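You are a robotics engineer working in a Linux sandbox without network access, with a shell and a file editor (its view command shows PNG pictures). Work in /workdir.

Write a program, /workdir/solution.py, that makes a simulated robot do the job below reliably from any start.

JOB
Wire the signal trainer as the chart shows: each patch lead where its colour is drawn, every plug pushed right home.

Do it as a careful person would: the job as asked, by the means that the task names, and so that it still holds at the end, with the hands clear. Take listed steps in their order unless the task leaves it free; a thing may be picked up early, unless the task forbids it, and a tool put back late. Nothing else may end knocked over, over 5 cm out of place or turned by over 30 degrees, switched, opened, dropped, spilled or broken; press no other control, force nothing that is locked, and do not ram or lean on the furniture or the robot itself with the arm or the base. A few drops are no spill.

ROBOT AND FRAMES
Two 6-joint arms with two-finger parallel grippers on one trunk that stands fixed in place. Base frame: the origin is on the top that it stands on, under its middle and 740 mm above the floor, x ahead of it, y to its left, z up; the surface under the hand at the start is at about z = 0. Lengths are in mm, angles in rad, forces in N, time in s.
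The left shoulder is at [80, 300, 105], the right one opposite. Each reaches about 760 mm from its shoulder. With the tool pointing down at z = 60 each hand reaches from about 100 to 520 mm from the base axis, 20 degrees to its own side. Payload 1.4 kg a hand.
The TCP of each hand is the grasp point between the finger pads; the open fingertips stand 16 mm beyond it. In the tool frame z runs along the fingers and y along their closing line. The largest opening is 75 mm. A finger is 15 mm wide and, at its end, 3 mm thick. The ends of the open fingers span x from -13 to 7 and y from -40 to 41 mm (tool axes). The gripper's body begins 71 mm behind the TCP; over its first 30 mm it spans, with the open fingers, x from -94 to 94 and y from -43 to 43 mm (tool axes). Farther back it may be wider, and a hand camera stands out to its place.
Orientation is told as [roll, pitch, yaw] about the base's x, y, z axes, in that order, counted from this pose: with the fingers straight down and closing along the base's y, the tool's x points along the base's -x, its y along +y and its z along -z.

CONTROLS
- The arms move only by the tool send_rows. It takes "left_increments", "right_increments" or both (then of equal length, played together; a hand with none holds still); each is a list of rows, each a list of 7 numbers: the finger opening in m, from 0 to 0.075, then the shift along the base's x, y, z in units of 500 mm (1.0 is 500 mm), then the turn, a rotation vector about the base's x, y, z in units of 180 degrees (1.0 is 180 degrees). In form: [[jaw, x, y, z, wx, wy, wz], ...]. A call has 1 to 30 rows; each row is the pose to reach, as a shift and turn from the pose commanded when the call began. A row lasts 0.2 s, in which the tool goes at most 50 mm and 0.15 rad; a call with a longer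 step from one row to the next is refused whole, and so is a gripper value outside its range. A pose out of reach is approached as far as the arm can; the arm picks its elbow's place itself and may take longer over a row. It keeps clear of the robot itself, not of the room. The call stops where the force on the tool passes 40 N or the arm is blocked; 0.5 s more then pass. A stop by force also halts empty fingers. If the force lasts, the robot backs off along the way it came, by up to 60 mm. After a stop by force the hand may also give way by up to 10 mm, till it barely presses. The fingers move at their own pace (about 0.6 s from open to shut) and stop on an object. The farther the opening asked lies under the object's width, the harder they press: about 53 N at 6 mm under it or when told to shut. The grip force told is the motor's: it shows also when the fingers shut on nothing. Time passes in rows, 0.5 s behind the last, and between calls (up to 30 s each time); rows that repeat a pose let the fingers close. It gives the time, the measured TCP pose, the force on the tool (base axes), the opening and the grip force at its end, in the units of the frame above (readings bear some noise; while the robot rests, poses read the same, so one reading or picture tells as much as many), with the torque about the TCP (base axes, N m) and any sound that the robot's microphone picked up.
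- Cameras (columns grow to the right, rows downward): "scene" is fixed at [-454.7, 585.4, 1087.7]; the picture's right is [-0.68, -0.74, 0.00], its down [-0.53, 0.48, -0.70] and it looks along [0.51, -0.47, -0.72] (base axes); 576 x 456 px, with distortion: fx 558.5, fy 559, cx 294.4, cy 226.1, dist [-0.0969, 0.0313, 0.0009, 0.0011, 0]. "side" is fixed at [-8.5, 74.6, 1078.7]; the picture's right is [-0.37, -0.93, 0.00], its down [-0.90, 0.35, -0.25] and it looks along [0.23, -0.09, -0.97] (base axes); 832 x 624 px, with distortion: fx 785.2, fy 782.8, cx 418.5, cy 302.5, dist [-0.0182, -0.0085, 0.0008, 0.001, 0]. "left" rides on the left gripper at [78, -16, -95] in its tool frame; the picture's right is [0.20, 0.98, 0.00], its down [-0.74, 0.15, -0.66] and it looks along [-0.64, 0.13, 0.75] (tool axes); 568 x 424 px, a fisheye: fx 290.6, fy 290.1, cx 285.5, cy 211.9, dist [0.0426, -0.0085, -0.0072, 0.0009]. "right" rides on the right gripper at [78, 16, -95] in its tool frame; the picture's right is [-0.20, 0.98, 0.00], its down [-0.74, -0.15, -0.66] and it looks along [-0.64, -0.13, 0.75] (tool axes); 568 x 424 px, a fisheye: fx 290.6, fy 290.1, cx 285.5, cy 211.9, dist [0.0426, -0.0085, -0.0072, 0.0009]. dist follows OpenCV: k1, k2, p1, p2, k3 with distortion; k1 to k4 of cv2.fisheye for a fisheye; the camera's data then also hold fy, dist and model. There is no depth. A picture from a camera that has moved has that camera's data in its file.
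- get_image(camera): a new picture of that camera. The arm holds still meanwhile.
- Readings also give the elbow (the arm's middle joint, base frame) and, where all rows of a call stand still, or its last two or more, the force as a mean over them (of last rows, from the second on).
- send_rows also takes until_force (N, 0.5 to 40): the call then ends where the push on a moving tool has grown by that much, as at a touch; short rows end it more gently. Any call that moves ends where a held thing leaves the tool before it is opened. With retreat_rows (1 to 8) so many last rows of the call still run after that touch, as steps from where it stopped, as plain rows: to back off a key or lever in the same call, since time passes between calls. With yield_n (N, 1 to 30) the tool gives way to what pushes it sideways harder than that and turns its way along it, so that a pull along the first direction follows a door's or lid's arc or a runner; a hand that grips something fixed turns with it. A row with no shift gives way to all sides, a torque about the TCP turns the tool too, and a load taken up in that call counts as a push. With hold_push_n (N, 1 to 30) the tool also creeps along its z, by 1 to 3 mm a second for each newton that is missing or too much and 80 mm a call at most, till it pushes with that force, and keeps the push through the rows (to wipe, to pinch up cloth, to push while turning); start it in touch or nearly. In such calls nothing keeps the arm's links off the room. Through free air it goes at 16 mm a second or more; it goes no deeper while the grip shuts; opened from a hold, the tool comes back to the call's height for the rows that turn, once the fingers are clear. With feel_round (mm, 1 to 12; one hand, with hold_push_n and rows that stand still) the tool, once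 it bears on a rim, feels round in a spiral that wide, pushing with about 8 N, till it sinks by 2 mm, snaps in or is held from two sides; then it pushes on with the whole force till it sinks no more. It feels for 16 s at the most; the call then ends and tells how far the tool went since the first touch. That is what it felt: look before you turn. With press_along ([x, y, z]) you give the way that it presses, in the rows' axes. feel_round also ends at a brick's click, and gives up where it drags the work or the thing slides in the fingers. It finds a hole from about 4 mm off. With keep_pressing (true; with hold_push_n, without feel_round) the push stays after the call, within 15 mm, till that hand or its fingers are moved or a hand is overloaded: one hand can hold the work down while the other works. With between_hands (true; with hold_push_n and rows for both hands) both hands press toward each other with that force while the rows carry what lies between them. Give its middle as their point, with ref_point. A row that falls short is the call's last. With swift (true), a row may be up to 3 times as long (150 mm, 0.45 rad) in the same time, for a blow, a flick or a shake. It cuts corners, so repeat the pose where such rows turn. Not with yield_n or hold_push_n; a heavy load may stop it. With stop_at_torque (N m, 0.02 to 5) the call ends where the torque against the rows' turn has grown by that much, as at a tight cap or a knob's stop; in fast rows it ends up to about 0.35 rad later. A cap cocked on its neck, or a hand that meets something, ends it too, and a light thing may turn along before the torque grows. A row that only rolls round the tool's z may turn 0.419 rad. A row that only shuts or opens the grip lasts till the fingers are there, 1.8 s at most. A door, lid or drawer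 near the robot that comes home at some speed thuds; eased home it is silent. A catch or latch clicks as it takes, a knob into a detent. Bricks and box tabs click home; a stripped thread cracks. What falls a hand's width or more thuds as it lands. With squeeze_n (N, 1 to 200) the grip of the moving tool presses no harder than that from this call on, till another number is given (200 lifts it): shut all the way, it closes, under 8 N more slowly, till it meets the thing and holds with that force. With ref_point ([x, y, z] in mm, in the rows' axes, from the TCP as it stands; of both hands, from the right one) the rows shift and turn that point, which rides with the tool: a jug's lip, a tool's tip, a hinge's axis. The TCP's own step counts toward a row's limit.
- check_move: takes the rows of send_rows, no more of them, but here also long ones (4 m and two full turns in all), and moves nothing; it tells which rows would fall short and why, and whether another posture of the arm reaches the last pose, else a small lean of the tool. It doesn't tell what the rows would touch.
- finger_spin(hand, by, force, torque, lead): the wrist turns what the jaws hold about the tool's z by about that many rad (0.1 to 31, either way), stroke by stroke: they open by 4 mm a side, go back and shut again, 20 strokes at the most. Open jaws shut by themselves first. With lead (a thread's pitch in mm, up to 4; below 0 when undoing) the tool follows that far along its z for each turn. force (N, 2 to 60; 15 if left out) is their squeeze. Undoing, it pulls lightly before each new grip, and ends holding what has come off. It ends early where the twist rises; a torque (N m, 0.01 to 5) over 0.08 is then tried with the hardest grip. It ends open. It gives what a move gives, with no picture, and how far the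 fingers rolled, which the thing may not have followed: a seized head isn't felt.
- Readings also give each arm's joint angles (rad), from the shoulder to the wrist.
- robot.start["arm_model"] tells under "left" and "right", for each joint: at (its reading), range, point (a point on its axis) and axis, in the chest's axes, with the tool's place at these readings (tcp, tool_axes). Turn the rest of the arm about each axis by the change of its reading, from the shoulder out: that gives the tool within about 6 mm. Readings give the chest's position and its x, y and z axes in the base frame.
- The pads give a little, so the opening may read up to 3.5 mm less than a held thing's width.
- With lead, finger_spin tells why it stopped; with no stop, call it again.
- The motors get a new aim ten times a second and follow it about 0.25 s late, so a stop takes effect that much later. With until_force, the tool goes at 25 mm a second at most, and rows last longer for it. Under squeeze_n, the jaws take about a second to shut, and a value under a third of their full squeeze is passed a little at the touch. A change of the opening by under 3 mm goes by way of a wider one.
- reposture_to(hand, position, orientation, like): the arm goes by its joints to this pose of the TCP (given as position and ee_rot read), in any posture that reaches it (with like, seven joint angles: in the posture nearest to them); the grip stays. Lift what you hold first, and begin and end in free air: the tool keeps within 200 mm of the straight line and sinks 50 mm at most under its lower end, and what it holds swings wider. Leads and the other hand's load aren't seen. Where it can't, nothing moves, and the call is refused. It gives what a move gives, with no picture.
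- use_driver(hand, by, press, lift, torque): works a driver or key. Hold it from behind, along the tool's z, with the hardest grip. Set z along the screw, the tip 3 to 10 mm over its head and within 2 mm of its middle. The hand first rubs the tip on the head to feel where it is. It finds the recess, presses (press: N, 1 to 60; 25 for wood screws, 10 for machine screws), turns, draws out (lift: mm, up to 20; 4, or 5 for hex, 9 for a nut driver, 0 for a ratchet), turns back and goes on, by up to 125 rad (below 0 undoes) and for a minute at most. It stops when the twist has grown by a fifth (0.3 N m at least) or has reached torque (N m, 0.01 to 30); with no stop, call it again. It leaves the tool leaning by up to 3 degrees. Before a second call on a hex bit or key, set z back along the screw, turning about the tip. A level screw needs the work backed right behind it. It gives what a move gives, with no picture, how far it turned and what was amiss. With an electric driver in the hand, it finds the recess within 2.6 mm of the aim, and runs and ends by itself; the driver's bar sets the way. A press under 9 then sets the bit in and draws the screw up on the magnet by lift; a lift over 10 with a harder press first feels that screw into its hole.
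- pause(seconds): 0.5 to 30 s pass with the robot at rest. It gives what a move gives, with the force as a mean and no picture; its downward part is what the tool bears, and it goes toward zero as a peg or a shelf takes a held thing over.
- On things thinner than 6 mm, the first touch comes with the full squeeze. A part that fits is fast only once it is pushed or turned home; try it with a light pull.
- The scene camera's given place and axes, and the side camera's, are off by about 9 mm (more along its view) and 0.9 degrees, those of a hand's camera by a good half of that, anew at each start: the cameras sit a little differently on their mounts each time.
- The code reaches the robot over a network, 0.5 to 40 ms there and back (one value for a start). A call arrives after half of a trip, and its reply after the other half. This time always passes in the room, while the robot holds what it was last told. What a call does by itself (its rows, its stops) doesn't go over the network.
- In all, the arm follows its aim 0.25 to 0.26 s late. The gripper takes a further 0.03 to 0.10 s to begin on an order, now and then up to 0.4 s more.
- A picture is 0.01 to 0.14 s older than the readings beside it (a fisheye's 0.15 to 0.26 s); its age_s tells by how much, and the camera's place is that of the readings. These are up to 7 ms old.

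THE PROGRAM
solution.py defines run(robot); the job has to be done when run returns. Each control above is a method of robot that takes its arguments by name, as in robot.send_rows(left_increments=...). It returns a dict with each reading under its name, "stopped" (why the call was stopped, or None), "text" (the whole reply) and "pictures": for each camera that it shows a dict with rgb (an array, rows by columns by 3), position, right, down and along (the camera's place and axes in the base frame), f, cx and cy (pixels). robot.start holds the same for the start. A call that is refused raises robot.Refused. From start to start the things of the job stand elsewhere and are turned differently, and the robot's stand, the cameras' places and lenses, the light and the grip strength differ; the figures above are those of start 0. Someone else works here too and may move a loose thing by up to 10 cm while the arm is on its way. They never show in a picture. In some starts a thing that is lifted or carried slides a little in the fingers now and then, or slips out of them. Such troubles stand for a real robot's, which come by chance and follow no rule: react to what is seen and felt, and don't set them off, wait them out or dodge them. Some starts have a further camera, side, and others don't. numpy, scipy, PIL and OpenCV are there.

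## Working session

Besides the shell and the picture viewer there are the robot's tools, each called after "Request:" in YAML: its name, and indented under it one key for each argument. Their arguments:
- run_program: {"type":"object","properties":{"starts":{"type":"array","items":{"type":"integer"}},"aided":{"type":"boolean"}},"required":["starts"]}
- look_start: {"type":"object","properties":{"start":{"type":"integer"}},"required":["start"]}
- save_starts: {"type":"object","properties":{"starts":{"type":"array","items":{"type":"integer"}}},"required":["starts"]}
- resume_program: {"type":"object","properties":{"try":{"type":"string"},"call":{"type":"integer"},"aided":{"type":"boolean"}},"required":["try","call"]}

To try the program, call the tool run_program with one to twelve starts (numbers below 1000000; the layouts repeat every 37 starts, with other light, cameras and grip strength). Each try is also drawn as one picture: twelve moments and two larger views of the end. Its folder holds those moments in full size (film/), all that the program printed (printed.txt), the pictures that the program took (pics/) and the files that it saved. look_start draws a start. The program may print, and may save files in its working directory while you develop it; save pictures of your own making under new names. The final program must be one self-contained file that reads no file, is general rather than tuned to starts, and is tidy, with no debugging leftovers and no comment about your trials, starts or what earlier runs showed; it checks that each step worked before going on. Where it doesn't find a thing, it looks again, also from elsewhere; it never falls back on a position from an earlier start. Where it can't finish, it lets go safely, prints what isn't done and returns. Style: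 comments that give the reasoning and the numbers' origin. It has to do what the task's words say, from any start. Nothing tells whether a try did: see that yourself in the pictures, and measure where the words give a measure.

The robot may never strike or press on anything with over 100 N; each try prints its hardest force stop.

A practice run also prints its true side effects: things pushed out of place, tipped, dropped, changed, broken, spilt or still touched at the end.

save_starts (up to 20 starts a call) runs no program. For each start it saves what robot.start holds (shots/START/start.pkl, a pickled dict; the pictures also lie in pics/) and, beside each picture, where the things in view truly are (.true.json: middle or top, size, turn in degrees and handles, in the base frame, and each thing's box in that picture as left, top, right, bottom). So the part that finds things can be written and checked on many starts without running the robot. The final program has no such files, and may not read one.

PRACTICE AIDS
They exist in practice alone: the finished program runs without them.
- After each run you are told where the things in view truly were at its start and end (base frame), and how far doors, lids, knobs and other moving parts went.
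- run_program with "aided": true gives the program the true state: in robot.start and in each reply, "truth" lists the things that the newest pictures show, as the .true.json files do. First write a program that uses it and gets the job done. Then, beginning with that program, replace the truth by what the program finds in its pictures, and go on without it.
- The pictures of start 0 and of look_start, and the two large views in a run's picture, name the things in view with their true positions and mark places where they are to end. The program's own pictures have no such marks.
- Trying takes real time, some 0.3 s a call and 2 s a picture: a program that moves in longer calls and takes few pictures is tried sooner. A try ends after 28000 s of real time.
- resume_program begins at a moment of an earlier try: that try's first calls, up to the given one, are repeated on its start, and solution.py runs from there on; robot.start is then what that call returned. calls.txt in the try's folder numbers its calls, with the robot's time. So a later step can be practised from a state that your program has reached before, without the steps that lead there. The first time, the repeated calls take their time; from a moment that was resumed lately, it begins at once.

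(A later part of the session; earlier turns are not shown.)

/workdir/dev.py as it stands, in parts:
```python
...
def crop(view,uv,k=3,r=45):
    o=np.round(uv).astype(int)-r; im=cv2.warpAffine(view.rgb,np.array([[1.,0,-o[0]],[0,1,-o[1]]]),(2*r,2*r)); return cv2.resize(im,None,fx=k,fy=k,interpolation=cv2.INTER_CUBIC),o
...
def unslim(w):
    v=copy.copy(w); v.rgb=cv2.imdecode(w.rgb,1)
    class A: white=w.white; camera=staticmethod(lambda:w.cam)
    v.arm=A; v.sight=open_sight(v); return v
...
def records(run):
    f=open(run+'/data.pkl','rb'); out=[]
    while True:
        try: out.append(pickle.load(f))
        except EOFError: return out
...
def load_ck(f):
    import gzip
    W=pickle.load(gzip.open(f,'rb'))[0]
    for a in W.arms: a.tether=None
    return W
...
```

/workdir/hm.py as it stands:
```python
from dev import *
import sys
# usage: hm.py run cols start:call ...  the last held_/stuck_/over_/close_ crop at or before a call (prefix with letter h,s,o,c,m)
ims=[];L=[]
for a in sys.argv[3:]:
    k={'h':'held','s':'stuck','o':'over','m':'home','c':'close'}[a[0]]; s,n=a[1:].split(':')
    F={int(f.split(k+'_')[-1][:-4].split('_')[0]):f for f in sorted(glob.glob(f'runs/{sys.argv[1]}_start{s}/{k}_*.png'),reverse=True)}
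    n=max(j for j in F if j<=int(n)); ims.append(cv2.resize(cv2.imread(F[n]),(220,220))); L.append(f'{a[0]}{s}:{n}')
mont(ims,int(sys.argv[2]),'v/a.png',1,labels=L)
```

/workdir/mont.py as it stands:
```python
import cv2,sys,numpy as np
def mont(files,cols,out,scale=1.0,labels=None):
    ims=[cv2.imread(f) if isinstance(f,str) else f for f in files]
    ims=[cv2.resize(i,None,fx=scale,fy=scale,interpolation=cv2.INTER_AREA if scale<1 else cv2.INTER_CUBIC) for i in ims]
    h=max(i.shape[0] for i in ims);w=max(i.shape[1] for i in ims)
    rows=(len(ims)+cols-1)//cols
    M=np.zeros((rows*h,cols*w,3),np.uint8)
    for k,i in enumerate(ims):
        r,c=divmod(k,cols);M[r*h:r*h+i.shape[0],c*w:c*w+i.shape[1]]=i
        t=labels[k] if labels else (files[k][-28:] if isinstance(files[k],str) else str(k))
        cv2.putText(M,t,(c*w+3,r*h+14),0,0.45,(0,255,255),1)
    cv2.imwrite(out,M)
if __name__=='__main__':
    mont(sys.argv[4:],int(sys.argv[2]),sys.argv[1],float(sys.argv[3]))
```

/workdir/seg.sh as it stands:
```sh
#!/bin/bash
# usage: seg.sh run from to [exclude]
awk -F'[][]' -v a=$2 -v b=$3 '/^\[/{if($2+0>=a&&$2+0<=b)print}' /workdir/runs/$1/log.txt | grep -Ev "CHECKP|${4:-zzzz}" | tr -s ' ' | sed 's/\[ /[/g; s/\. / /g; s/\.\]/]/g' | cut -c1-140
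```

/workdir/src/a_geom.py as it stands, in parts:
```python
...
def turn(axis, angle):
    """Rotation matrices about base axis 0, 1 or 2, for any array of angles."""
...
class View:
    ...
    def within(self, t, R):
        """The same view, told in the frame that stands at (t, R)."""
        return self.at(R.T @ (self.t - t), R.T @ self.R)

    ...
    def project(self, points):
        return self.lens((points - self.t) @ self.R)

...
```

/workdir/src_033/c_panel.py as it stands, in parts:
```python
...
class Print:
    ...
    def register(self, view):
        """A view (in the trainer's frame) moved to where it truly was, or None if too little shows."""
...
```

View /workdir/v/a.png

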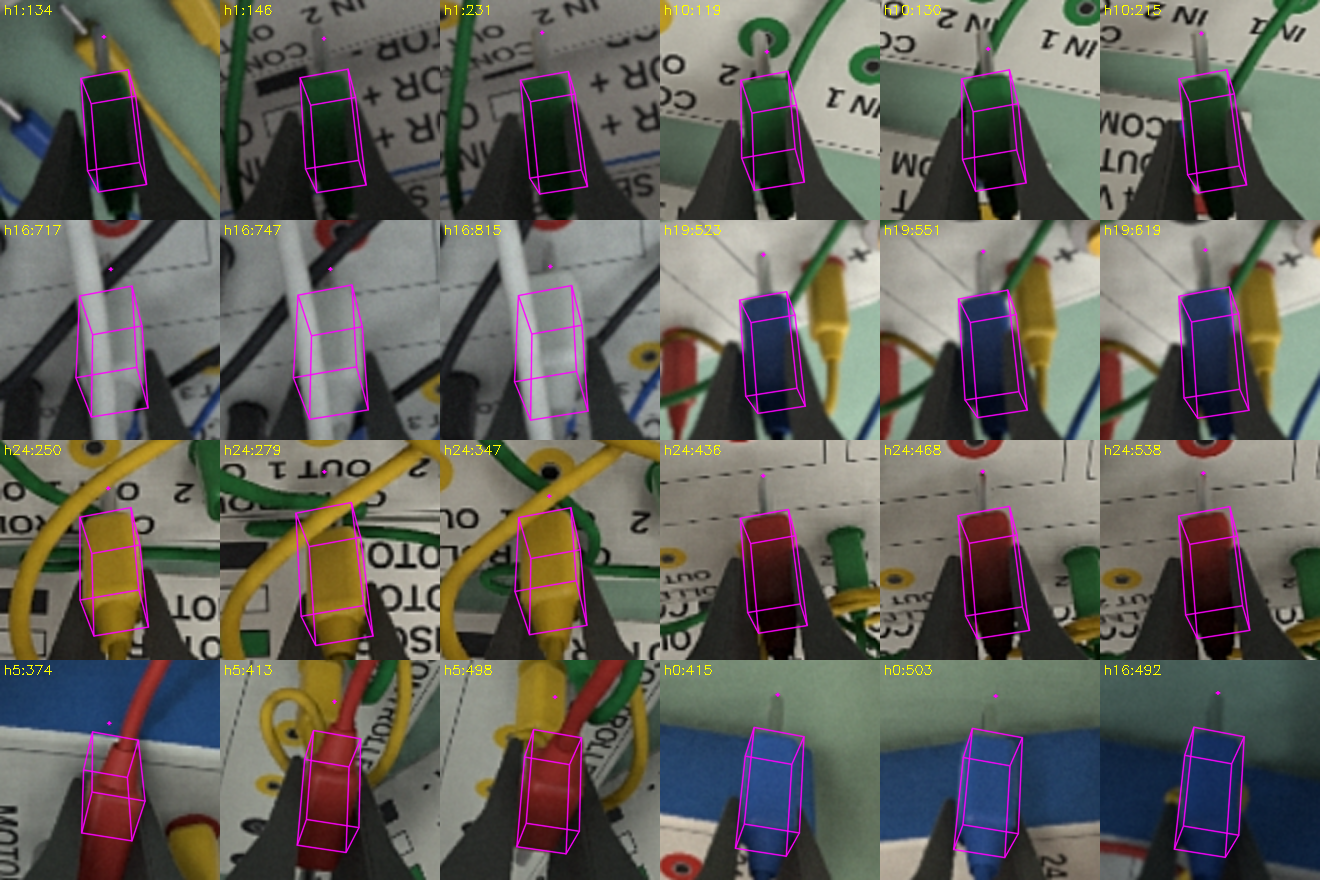

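```bash
cd /workdir && ./seg.sh 036_start24 434 495 "travel|pivot |pull|down|gripp" | head -30; echo; ./seg.sh 036_start19 520 560 "travel|pivot |pull|down|gripp" | head -22
```

```text
[435] hover [-1.9 2.4 3.2] side -173.78 wound, spare [124.5 275 ]
[436] held [-4 -0.3 20.4] 24 -> [-4.6 -0.5 21.1] 26 sc 47 far 50@23 w 10.9 truth [-1.2 0.3 18.8] 26
[436] sight 10 tip-hole [-1.5 5.1 21.9] mouth-kin [-0.1 -2.6 0.9]
[443] peck 0.37 [-1.3 -0 -4.6] [-6.4 -0.8 10.7]
[444] press 8 [-1.5 0.3 -4.4] [-0.6 0.8 17.6] 
[448] held [-2.1 0.1 15.7] 26 -> [-1.7 0.1 15.6] 25 sc 42 far 40@22 w 10.9 truth [-1.3 0.2 18.8] 23
[448] sight 10 tip-hole [-1.3 -0.2 20.4] mouth-kin [-0 -2.3 1.1]
[453] peck 0.35 [-0.6 -0 -2.5] [-6.4 0 12.8]
[454] press 8 [-0.4 -0.4 -1.5] [-1.7 1.7 19.1] 
[456] rub [-0.7 1.4 2 ] aim [-3.5 -0.7 0 ]
[457] rub [-0.2 1.3 2.4] aim [0.8 -4.3 0 ]
[458] rub [0.4 1.9 2.2] aim [5.1 1 0 ]
[459] rub [-0.5 1.9 2.1] aim [-1.1 5.9 0 ]
[460] rub [-0.2 1.5 2.3] aim [-6.7 -1.3 0 ]
[461] rub [0.7 0.4 2.1] aim [1.4 -7.6 0 ]
[462] rub [1.6 1.6 2 ] aim [8.4 1.6 0 ]
[463] rub [0.8 2.4 1.9] aim [-1.8 9.2 0 ]
[464] rub [0.7 1.2 1.9] aim [-10 -1.9 0 ]
[465] rub [1.5 0.4 1.9] aim [2.1 -10.8 0 ]
[468] held [-0.4 0.4 12.9] 25 -> [-0.1 0.9 13.1] 25 sc 40 far 42@25 w 10.9 truth [-1.4 0.7 18.8] 24
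[468] sight 10 tip-hole [-3 1 14.5] mouth-kin [-0.4 -2.5 0.6]
[472] peck 0.26 [-0.1 -0.2 -0.1] [-6.7 0.6 16.5]
[473] == SWEEP 10 0
[475] rub [-6.9 4.9 2 ] aim [-21.8 2.8 0 ]
[476] rub [-4 2.1 -7.1] aim [-8.5 20.3 0 ]
[479] sway 1.76
[483] held [-0.3 0.8 13.6] 25 -> [-0.4 1 14.2] 24 sc 41 far 40@24 w 10.9 truth [-1.5 0.5 18.7] 23
[483] sight 10 tip-hole [-0.9 -2.3 15.3] mouth-kin [-0.5 -2 0.9]
[489] peck 0.5 [-0.2 1.5 -1.2] [-5.3 -1.8 12.9]
[491] rub [3.6 1.6 2 ] aim [0.8 3.5 0 ]

[520] held [0 0 20.6] 20 -> [-4.2 -0.5 18.9] 22 sc 53 far 54@22 w 11.9 truth [-4.6 1.4 19 ] 24
[522] hover [1.4 -1.6 1.1] side -106.76 wound, spare [4 275]
[523] held [-4.2 -0.5 18.9] 22 -> [-5 -0.3 19.6] 25 sc 47 far 48@26 w 10.9 truth [-4.2 2.9 19.5] 24
[523] sight 9 tip-hole [1.6 -0.9 19.9] mouth-kin [-0.5 -1.3 0.9]
[527] peck 0.2 [-1.8 0.6 -3.1] [-1.7 0.5 13.9]
[528] press 8 [0.1 1.8 -5.2] [2.4 0.6 7.5] 
[532] held [-2.9 0.3 15.7] 25 -> [-2.5 0.6 15.5] 24 sc 45 far 47@23 w 10.9 truth [-3.6 2.4 19.6] 24
[532] sight 9 tip-hole [0.6 0.6 22.8] mouth-kin [-0.3 -0.5 0.9]
[536] peck 0.56 [0.2 -0.2 -1.8] [-3.2 -0.6 18.8]
[537] press 8 [0.8 -0.8 -0.9] [1 -0.2 22.2] 
[539] rub [-2.4 1.2 2.3] aim [-3.6 -0 0 ]
[540] rub [-1.3 1.2 2 ] aim [0 -4.4 0 ]
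[541] rub [-1 2.3 2.3] aim [5.2 0 0 ]
[542] rub [-2.2 2.5 2.1] aim [-0 6 0]
[543] rub [-2.4 1.3 2.1] aim [-6.9 -0 0 ]
[544] rub [-0.8 1 1.9] aim [0 -7.7 0 ]
[545] rub [-0.4 2.8 2.1] aim [8.5 0 0 ]
[546] rub [-1.9 2.6 2.3] aim [-0 9.3 0 ]
[547] rub [-2.8 2 0.2] aim [-10.2 -0 0 ]
[548] rub [-0.3 0.9 1.6] aim [0 -11 0]
[551] held [-1.5 0.9 13.7] 24 -> [-1.3 1.2 14.3] 25 sc 28 far 32@20 w 10.9 truth [-2.8 2.7 20.2] 24
[551] sight 9 tip-hole [-2.6 1 17.2] mouth-kin [-0.6 -0.9 1 ]
```

```bash
cd /workdir && ./seg.sh 036_start9 208 232 "travel|pivot |down|gripp|press" | head -16; ./seg.sh 036_start0 786 800 "travel|pivot |down|gripp|press" | head -9; python3 hm.py 036 6 s9:194 h9:222 s9:232 h9:260 s9:268 s9:422 s0:786 h0:802 s0:811 s0:856 h0:890 h0:930 s3:101 h3:130 s3:160 m3:200 s3:611 m3:626 s13:236 h13:266 s13:275 m13:290 m10:452 m16:470
```

```text
[208] STUCK (np.float64(62.0), 0)
[209] pull 0 0.77 [-1.7 -0.3 -3.9]
[210] pull 4 -5.35 [0.4 -0.7 -3.8]
[210] == SWEEP 3 0
[212] rub [17.9 9.8 -0.1] aim [14.5 16.6 0 ]
[213] rub [20.5 1 1.6] aim [21.6 -4.3 0 ]
[214] pull 0 -3.16 [-3.7 -0.6 -4 ]
[216] held [-3.9 0.5 20.1] 23 -> [-4.4 0.5 20 ] 23 sc 53 far 53@22 w 10.8 truth [-3.4 -1.1 20.9] 22
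[216] sight 3 tip-hole [-1.7 -1 20.4] mouth-kin [0.4 -0.3 0.4]
[222] peck 0.29 [0.4 0.8 -5.6] [-2.6 0.5 3.7]
[232] STUCK (np.float64(61.0), 2)
[786] STUCK (np.float64(62.0), 1)
[787] pull 0 3.3 [0.5 0.1 -3.1]
[788] pull 4 -5.06 [0.3 -0.2 -3.9]
[788] == SWEEP 5 0
[790] rub [-15.5 2.1 0.4] aim [-20.7 -7.6 0 ]
[791] rub [-3.5 13.6 0.4] aim [-16.9 14.1 0 ]
[792] pull 0 -1.57 [-2.5 -2 -4.1]
[793] pull 4 -7.23 [-0.6 0.3 -3.4]
[795] held [-0.4 0.7 14.8] 28 -> [-0.4 0.7 14.8] 28 sc -7 far 10@82 w 10.8 truth [-0.4 6.1 16.6] 27
```

View /workdir/v/a.png

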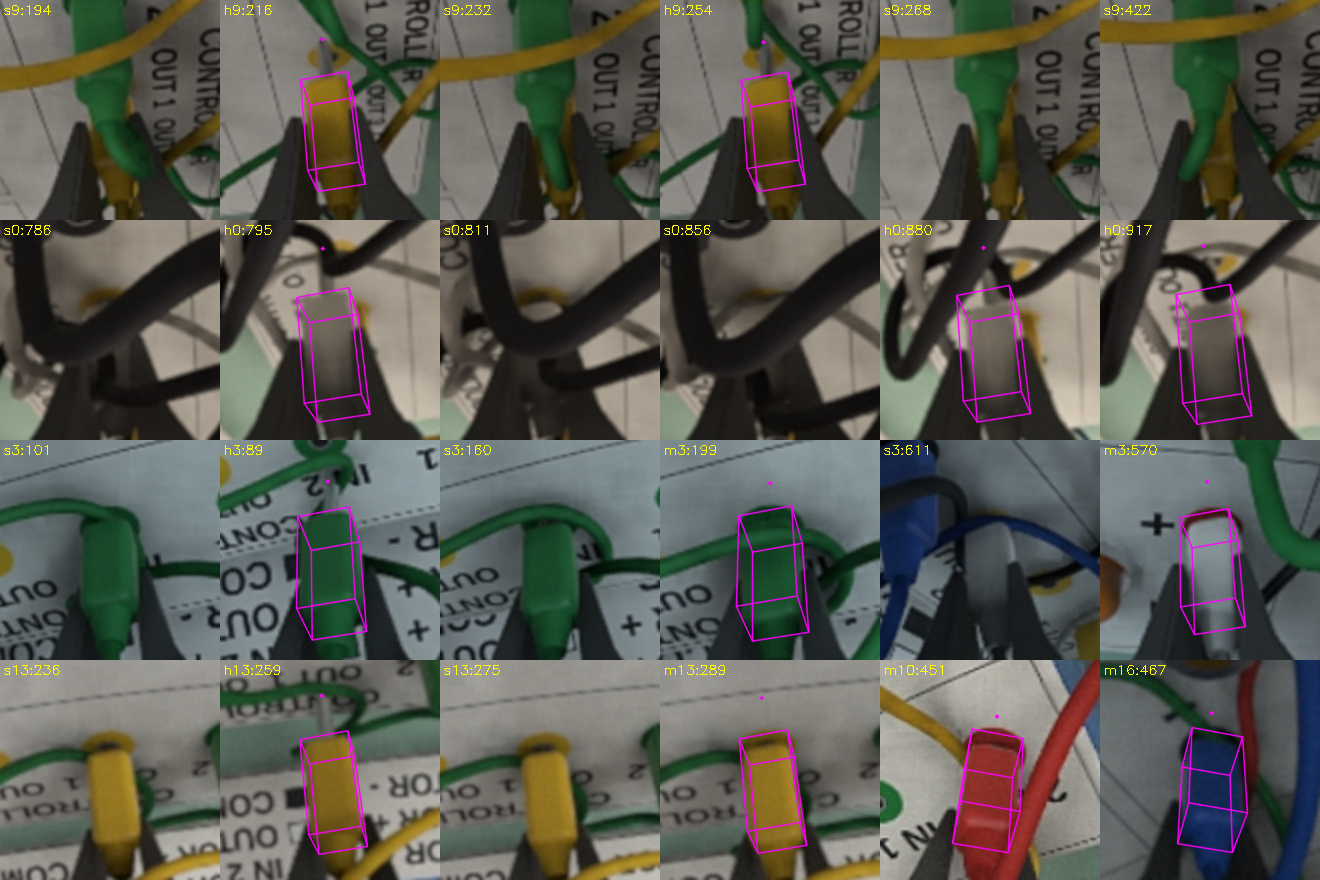

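```bash
cd /workdir && cat > t29.py <<'E'
from dev import *
import sys
# crops of one seated plug in the last views of a run, with the home outline
run=sys.argv[1]; ims=[];L=[]
for a in sys.argv[2:]:
    s,k=a.split(':'); k=int(k); d=f'runs/{run}_start{s}'; W=load_ck(sorted(glob.glob(d+'/ck_*.pkl'))[0])
    for r in [r for r in records(d) if r[1]=='view'][-6:]:
        v=unslim(r[2]).within(r[3],turn(2,r[4])); p=W.print.register(v)
        im,o=crop(p or v,(p or v).project(SOCKETS[k]+16*UP),3,33); ims.append(im[...,::-1].copy()); L.append(f'{a} {r[0]}'+'?'*(p is None))
mont(ims,6,'v/a.png',1,labels=L)
E
python3 t29.py 036 13:3 13:2 3:5 13:5 13:7
```

```text
(no output)
```

View /workdir/v/a.png

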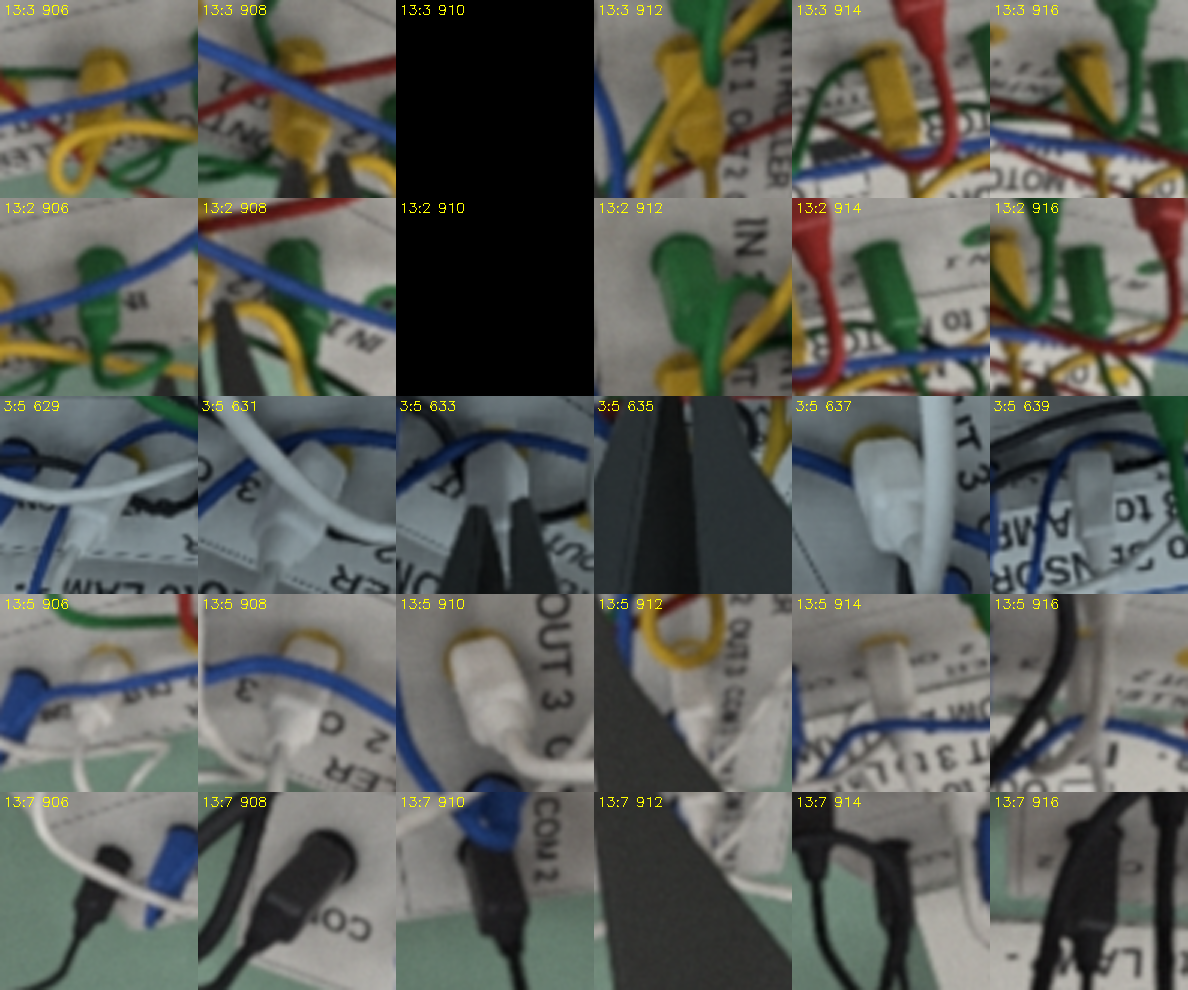

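```bash
cd /workdir && wc -l src/*.py && cat build.py && cat res.sh && cat src/a_geom.py src/b_arm.py
```

```text
   220 src/a_geom.py
   163 src/b_arm.py
   147 src/c_panel.py
   172 src/d_plug.py
   341 src/e_bench.py
    85 src/f_chart.py
   205 src/g_setup.py
   572 src/h_job.py
  1905 total
import glob,sys
def source(): return ''.join(open(f).read() for f in sorted(glob.glob('/workdir/src/*.py')))
if __name__=='__main__': open('/workdir/solution.py','w').write(source())
#!/bin/bash
# usage: res.sh run call [python lines]   (no args: whole run)
if [ -z "$1" ]; then printf "import sys\nsys.path.insert(0,'/workdir')\nfrom dev import *\n" > /workdir/solution.py; exit; fi
cat > /workdir/solution.py <<F
import sys
sys.path.insert(0,'/workdir')
from dev import *
def run(robot):
    W=DBG.load(robot,'/workdir/runs/$1/ck_$2.pkl')
    for a in W.arms: a.tether=None
    ${3:-W.connect_all()}
F
import collections
import contextlib
import copy

import cv2
import numpy as np
from scipy import ndimage
from scipy.optimize import least_squares
from scipy.spatial.transform import Rotation

UP = np.array([0., 0., 1.])
DOWN = np.diag([-1., 1., -1.])      # tool axes at roll = pitch = yaw = 0
DEG = np.pi / 180


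# ---------------------------------------------------------------- geometry

def turn(axis, angle):
    """Rotation matrices about base axis 0, 1 or 2, for any array of angles."""
    angle = np.asarray(angle, float)
    i, j = (axis + 1) % 3, (axis + 2) % 3
    R = np.zeros(angle.shape + (3, 3))
    R[..., axis, axis] = 1
    R[..., i, i] = R[..., j, j] = np.cos(angle)
    R[..., j, i] = np.sin(angle)
    R[..., i, j] = -np.sin(angle)
    return R


def exp_rot(v):
    return Rotation.from_rotvec(v).as_matrix()


def log_rot(R):
    return Rotation.from_matrix(R).as_rotvec()


def inv(R):
    return np.swapaxes(R, -1, -2)


def apply(R, v):
    return (R @ np.asarray(v, float)[..., None])[..., 0]


def vec(*parts):
    return np.stack(np.broadcast_arrays(*parts), -1).astype(float)


def norm(v):
    return np.linalg.norm(v, axis=-1)


def unit(v):
    return v / (norm(v)[..., None] + 1e-12)


def heading(angle):
    return vec(np.cos(angle), np.sin(angle), 0)


def bearing(v):
    return np.arctan2(v[..., 1], v[..., 0])


def wrap(angle):
    return (angle + np.pi) % (2 * np.pi) - np.pi


def combos(*axes):
    """Every combination of the given values, as one flat array for each axis."""
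    return [a.ravel() for a in np.meshgrid(*axes, indexing='ij')]


def tool_axes(side, tilt):
    """Tool with its camera side toward the bearing `side`; tilt > 0 lifts that side."""
    return turn(2, np.asarray(side) + np.pi) @ turn(1, tilt) @ DOWN


class Kinematics:
    """Closed-form model of an arm: a yaw joint, three parallel pitch joints, two wrist joints."""
    USED = [0, 1, 3, 4, 5, 6]           # the third of the seven listed joints is fixed

    def __init__(self, start, hand):
        model, chest = start['arm_model'][hand], np.array(start['chest position'])
        at, self.range, points, axes = (np.array(model[k], float)[self.USED]
                                        for k in ('at', 'range', 'point', 'axis'))
        self.range[0] = np.sort(self.range[0] * np.sign(axes[0, 2]))    # the left yaw reads mirrored
        # Turn the model to the posture with the upper arm upright and the tool straight down.
        chain = np.vstack([points, model['tcp']]) + chest
        change = np.array([0, 0, 1, 1, 1, 0]) * np.pi / 2 - at
        for i in range(5, -1, -1):
            chain[i + 1:] = (chain[i + 1:] - chain[i]) @ exp_rot(unit(axes[i]) * change[i]).T + chain[i]
        self.base = chain[0] * [1, 1, 0]
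        wrist = vec(chain[5, 0], self.base[1], chain[4, 2])
        self.wrist = DOWN @ (wrist - chain[6])
        # Links in the arm's plane, as complex numbers (outward + i * up).
        self.links = np.diff(np.vstack([self.base, chain[1:4], wrist]) @ [1, 0, 1j])

    def plane(self, q):
        pitch = np.cumsum(q[..., :4] * [0, 1, 1, 1], -1) - np.array([0, 0, .5, 1]) * np.pi
        return np.cumsum(self.links * np.exp(-1j * pitch), -1), pitch[..., 3]

    def joints(self, q):
        """Places of shoulder, elbow, wrist pitch joint and wrist centre."""
        c = self.plane(q)[0]
        return self.base + c.real[..., None] * heading(q[..., :1]) + c.imag[..., None] * UP

    def forward(self, q):
        R = (turn(2, q[..., 0]) @ turn(1, self.plane(q)[1]) @ turn(0, np.pi / 2 - q[..., 4])
             @ turn(2, -q[..., 5]) @ DOWN)
        return self.joints(q)[..., 3, :] - R @ self.wrist, R

    def inverse(self, p, R):
        w = p + R @ self.wrist - self.base
        yaw = bearing(w)
        M = turn(2, -yaw) @ R @ DOWN
        pitch = np.arctan2(M[..., 0, 2], M[..., 2, 2])
        shoulder, upper, fore, last = self.links
        c = np.hypot(w[..., 0], w[..., 1]) + 1j * w[..., 2] - shoulder - last * np.exp(-1j * pitch)
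        bend = np.arccos(np.clip((abs(c) ** 2 - abs(upper) ** 2 - abs(fore) ** 2)
                                 / (2 * abs(upper * fore)), -1, 1))
        lean = np.angle((abs(upper) + abs(fore) * np.exp(-1j * bend)) * upper / c)
        elbow = bend + np.angle(fore / upper) + np.pi / 2
        return vec(yaw, lean, elbow, pitch + np.pi - lean - elbow,
                   np.pi / 2 + np.arcsin(np.clip(M[..., 1, 2], -1, 1)),
                   -np.arctan2(M[..., 1, 0], M[..., 1, 1]))

    def margin(self, q):
        """Distance (rad) to the nearest joint limit; a nearly stretched arm counts as one."""
        room = np.minimum(q - self.range[:, 0], self.range[:, 1] - q).min(-1)
        return np.minimum(room, q[..., 2] - .6)

    def jacobian(self, q, point):
        """Motion (m/rad) of a point of the tool for each joint."""
        p, R = self.forward(q + 1e-4 * np.eye(7, 6))
        moved = p + R @ point
        return (moved[:6] - moved[6]).T * 10

    def gravity(self, q):
        """Rough weight torques (N m), from lumped masses (kg) along a light arm."""
        def energy(q):
            z = self.plane(q)[0].imag
            p, R = self.forward(q)
            return (z @ [.75, 1.25, .95, .4] + .7 * (p + R @ [-40, 0, -110])[..., 2]) * 9.81e-3
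        e = energy(q[..., None, :] + 1e-4 * np.eye(7, 6))
        return (e[..., 6:] - e[..., :6]) / 1e-4


class View:
    """A picture with its lens and its place; the columns of R are right, down and along."""

    def __init__(self, picture, t=None, R=None):
        self.picture, self.rgb = picture, picture['rgb']
        self.t = np.array(picture['position'], float) if t is None else t
        self.R = R if R is not None else Rotation.from_matrix(
            np.array([picture[k] for k in ('right', 'down', 'along')]).T).as_matrix()
        self.focal = np.array([picture['f'], picture.get('fy', picture['f'])])
        self.centre = np.array([picture['cx'], picture['cy']])
        self.dist = np.array(picture.get('dist', np.zeros(5)), float)
        self.fisheye = picture.get('model') == 'fisheye'

    def at(self, t, R):
        view = copy.copy(self)
        view.t, view.R = t, R
        return view

    def within(self, t, R):
        """The same view, told in the frame that stands at (t, R)."""
        return self.at(R.T @ (self.t - t), R.T @ self.R)

    def lens(self, c):
        """Pixels of points in camera axes; points far outside the lens's field land off the picture."""
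        x, y, z = c[..., 0], c[..., 1], c[..., 2]
        r = np.hypot(x, y) + 1e-9
        angle = np.arctan2(r, z)
        if self.fisheye:
            gain = angle * np.polyval(np.r_[self.dist[3::-1], 1], angle * angle) / r
            flat = np.where((angle < 1.25)[..., None], c[..., :2] * gain[..., None], 9)
        else:
            k1, k2, p1, p2, k3 = self.dist
            x, y = x / np.maximum(z, 1), y / np.maximum(z, 1)
            r2 = x * x + y * y
            gain = 1 + r2 * (k1 + r2 * (k2 + r2 * k3))
            flat = np.where((angle < .85)[..., None],
                            vec(x * gain + 2 * p1 * x * y + p2 * (r2 + 2 * x * x),
                                y * gain + 2 * p2 * x * y + p1 * (r2 + 2 * y * y)), 9)
        return flat * self.focal + self.centre

    def project(self, points):
        return self.lens((points - self.t) @ self.R)

    def ray(self, uv):
        flat = (np.asarray(uv, float) - self.centre) / self.focal
        if self.fisheye:
            angle = r = norm(flat)
            for _ in range(8):
                angle = r / np.polyval(np.r_[self.dist[3::-1], 1], np.minimum(angle, 1.25) ** 2)
            c = np.concatenate([unit(flat) * np.sin(angle)[..., None], np.cos(angle)[..., None]], -1)
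        else:
            flat = cv2.undistortPoints(flat.reshape(-1, 1, 2), np.eye(3), self.dist).reshape(flat.shape)
            c = unit(vec(flat[..., 0], flat[..., 1], 1))
        return c @ self.R.T

    def on_plane(self, uv, z):
        ray = self.ray(uv)
        return self.t + ray * (z - self.t[2]) / ray[..., 2:]


def sample(image, uv):
    """Bilinear values of an image at any array of pixels; 0 outside."""
    flat = uv.reshape(-1, 2).astype(np.float32)
    n = len(flat)
    flat = np.pad(flat, ((0, -n % 1024), (0, 0))).reshape(-1, 1024, 2)
    values = cv2.remap(image, flat, None, cv2.INTER_LINEAR)
    return values.reshape((-1,) + image.shape[2:])[:n].reshape(uv.shape[:-1] + image.shape[2:])


def grid(x0, x1, y0, y1, step, z=0.):
    return vec(np.arange(x0, x1, step)[:, None], np.arange(y0, y1, step), z)


# ---------------------------------------------------------------- one arm

STIFFNESS = np.array([80., 80., 80., 10., 10., 10.])        # of the joint servos, N m/rad
PLAY = np.array([9., 15., 15., 14., 14., 12.]) * 1e-3       # friction torque over stiffness, rad
# What is calibrated, as (usual value, spread): joint zeros (rad), sag under weight (rad/N m),
# backlash of the gears (rad), the camera's shift (mm) and turn (rad) on its mount, and the
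# lean of the arm's base (rad).
USUAL, SPREAD = np.array(
    [(0, .015), (0, .01), (0, .01), (0, .035), (0, .035), (0, .035)]
    + [(0, 1e-9), (.0005, .001), (.0005, .001), (.004, .004), (0, .003), (0, 1e-9)]
    + [(.0025, .002), (.0005, .001), (.0005, .001), (.0005, .001), (.001, .002), (.001, .002)]
    + [(0, 5)] * 3 + [(0, .007)] * 3 + [(0, .006)] * 2).T


class Arm:
    """Moves one arm in calibrated coordinates.

    A joint stays put until its aim is PLAY ahead of it, so every aim is given that lead in
    the direction in which the joint has to go. `lag` is the aim's present lead.
    """

    def __init__(self, robot, hand):
        self.robot, self.hand = robot, hand
        self.kin = Kinematics(robot.start, hand)
        self.errors = USUAL.copy()
        self.lag = np.zeros(6)
        self.jaw = robot.start[hand + '_width']
        self.white = np.ones(3)
        self.held = self.tether = None  # the grip on the plug in hand, and its cable
        self.sounds = ''
        self.mount = View(robot.start['pictures'][hand]).within(*self.read_pose(robot.start))
        self.note(robot.start)

    def read_pose(self, reply):
        return (np.array(reply[self.hand + '_position'], float),
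                Rotation.from_euler('xyz', reply[self.hand + '_ee_rot']).as_matrix() @ DOWN)

    def note(self, reply):
        self.reply = reply
        self.sounds += str(reply.get('heard') or '')
        self.q = self.kin.inverse(*self.read_pose(reply))
        self.width = reply[self.hand + '_width']
        self.force = np.array(reply[self.hand + '_force'])
        self.squeeze = reply[self.hand + '_finger_force']

    def bend(self, q, lag=0., errors=None):
        """True joint angles less the motors' angles."""
        errors = self.errors if errors is None else errors
        return errors[:6] + errors[6:12] * self.kin.gravity(q) - errors[12:18] * np.clip(lag / PLAY, -1, 1)

    def place(self, q, lag=0., errors=None):
        """Where the tool truly is at the motor angles q."""
        errors = self.errors if errors is None else errors
        p, R = self.kin.forward(q + self.bend(q, lag, errors))
        lean = exp_rot(np.r_[errors[24:], 0])
        return (p - self.kin.base) @ lean.T + self.kin.base, lean @ R

    @property
    def pose(self):
        return self.place(self.q, self.lag)

    def solve(self, p, R, lag=0.):
        lean = exp_rot(np.r_[self.errors[24:], 0])
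        q = self.kin.inverse((p - self.kin.base) @ lean + self.kin.base, lean.T @ R)
        return q - self.bend(q - self.errors[:6], lag)

    def camera(self, errors=None):
        """The camera's calibrated place in the tool frame."""
        errors = self.errors if errors is None else errors
        return self.mount.t + errors[18:21], exp_rot(errors[21:24]) @ self.mount.R

    def view(self, picture, q, lag):
        (p, R), (t, M) = self.place(q, lag), self.camera()
        view = View(picture, p + R @ t, R @ M)
        view.arm, view.q, view.lag, view.width = self, q, lag, self.width
        return view

    def look(self):
        picture = self.robot.get_image(camera=self.hand)['pictures'][self.hand]
        return self.view(picture, self.q.copy(), self.lag.copy())

    def send(self, aims, hold=1, touching=False, **options):
        """Plays joint aims as rows; returns why the call was stopped, or None."""
        before, aims = self.q, np.array([self.q + self.lag, *aims, *[aims[-1]] * hold])
        p, R = self.kin.forward(aims)
        rows = np.c_[np.full(len(aims) - 1, self.jaw / 1000), (p[1:] - p[0]) / 500,
                     log_rot(R[1:] @ R[0].T) / np.pi]
        self.note(self.robot.send_rows(**{self.hand + '_increments': rows.tolist()}, **options))
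        self.lag = aims[-1] - self.q
        self.strain = np.maximum(abs(self.lag) - PLAY, 0)
        if self.tether:
            self.tether = self.tether.after(self.q[None] if self.reply['stopped'] else aims)
        if self.reply['stopped']:
            self.lag = np.zeros(6)          # a stop sets the aim to where the arm is
        elif not touching:
            # A joint that has travelled trails by its whole play, whatever was believed before.
            last = aims[-1] - aims[-2 - hold]
            travelled = (abs(self.q - before) > .02) & (abs(last) > .004)
            self.lag = np.where(travelled, PLAY * np.sign(last), np.clip(self.lag, -PLAY, PLAY))
        return self.reply['stopped']

    def play(self, aims, step=35., hold=1, **options):
        """Sends aims in rows of at most `step` mm and 0.11 rad, in as many calls as it takes."""
        for _ in range(12):
            rows, last = [], self.q + self.lag
            for aim in aims:
                p, R = self.kin.forward(np.linspace(last, aim, 9))
                n = int(8 * max(norm(np.diff(p, axis=0)).max() / step,
                                norm(log_rot(R[1:] @ inv(R[:-1]))).max() / .11)) + 1
                rows += list(np.linspace(last, aim, n + 1)[1:])
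                last = aim
            if len(rows) + hold <= 30:
                return self.send(rows, hold=hold, **options)
            if self.send(rows[:25], hold=0, **options):
                return self.reply['stopped']
            aims = rows[25:]
        return 'the arm does not follow'

    def follow(self, path, **options):
        """Takes the joints through the given motor angles."""
        q, lag, aims = self.q, self.lag, []
        for goal in path:
            moves = abs(goal - q) > .0015
            q, lag = np.where(moves, goal, q), np.where(moves, PLAY * np.sign(goal - q), lag)
            aims.append(q + lag)
        return self.play(aims, **options)

    def straight(self, p, R=None, pitch=12.):
        """Motor angles along the straight way to a pose."""
        p0, R0 = self.pose
        w = np.zeros(3) if R is None else log_rot(R @ R0.T)
        part = np.linspace(0, 1, int(max(norm(p - p0) / pitch, norm(w) / .09)) + 2)[1:, None]
        return self.solve(p0 + part * (p - p0), exp_rot(part * w) @ R0, self.lag)

    def glide(self, p, R=None, **options):
        return self.follow(self.straight(p, R), **options)

    def pushing(self, p, R, force, point):
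        """The aim at which the soft joints hold a pose while the tool's `point` exerts `force`."""
        q = self.solve(p, R)
        return q + self.kin.jacobian(q, point).T @ force / STIFFNESS

    def grip(self, opening, **options):
        self.jaw = opening
        return self.send([self.q + self.lag], hold=0, touching=True, **options)

    def align(self, point, goal):
        """Turns the wrist until the shoulder alone can lower the tool's `point` onto `goal`.

        The large joints stick and slip by 2 to 4 mm at the tool, the wrist by less than 1 mm if it
        always comes slowly from the same side. Returns the joints' remaining changes.
        """
        wrist, used = np.array([0, 0, 0, 1, 1, 0]), [1, 3, 4]
        for attempt in range(6):
            (p, R), change = self.pose, np.zeros(6)
            change[used] = np.linalg.solve(self.kin.jacobian(self.q, point)[:, used] * 1e3, goal - p - R @ point)
            if attempt == 5 or attempt and norm(change * wrist) < .003:
                return change
            lead = self.lag if attempt else np.where(wrist, PLAY, self.lag)
            aim = self.q + lead + change * wrist
            self.send([aim - back * wrist for back in (.06, .06, .04, .025, .018, .012, .008, .004, 0)], touching=True)
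```

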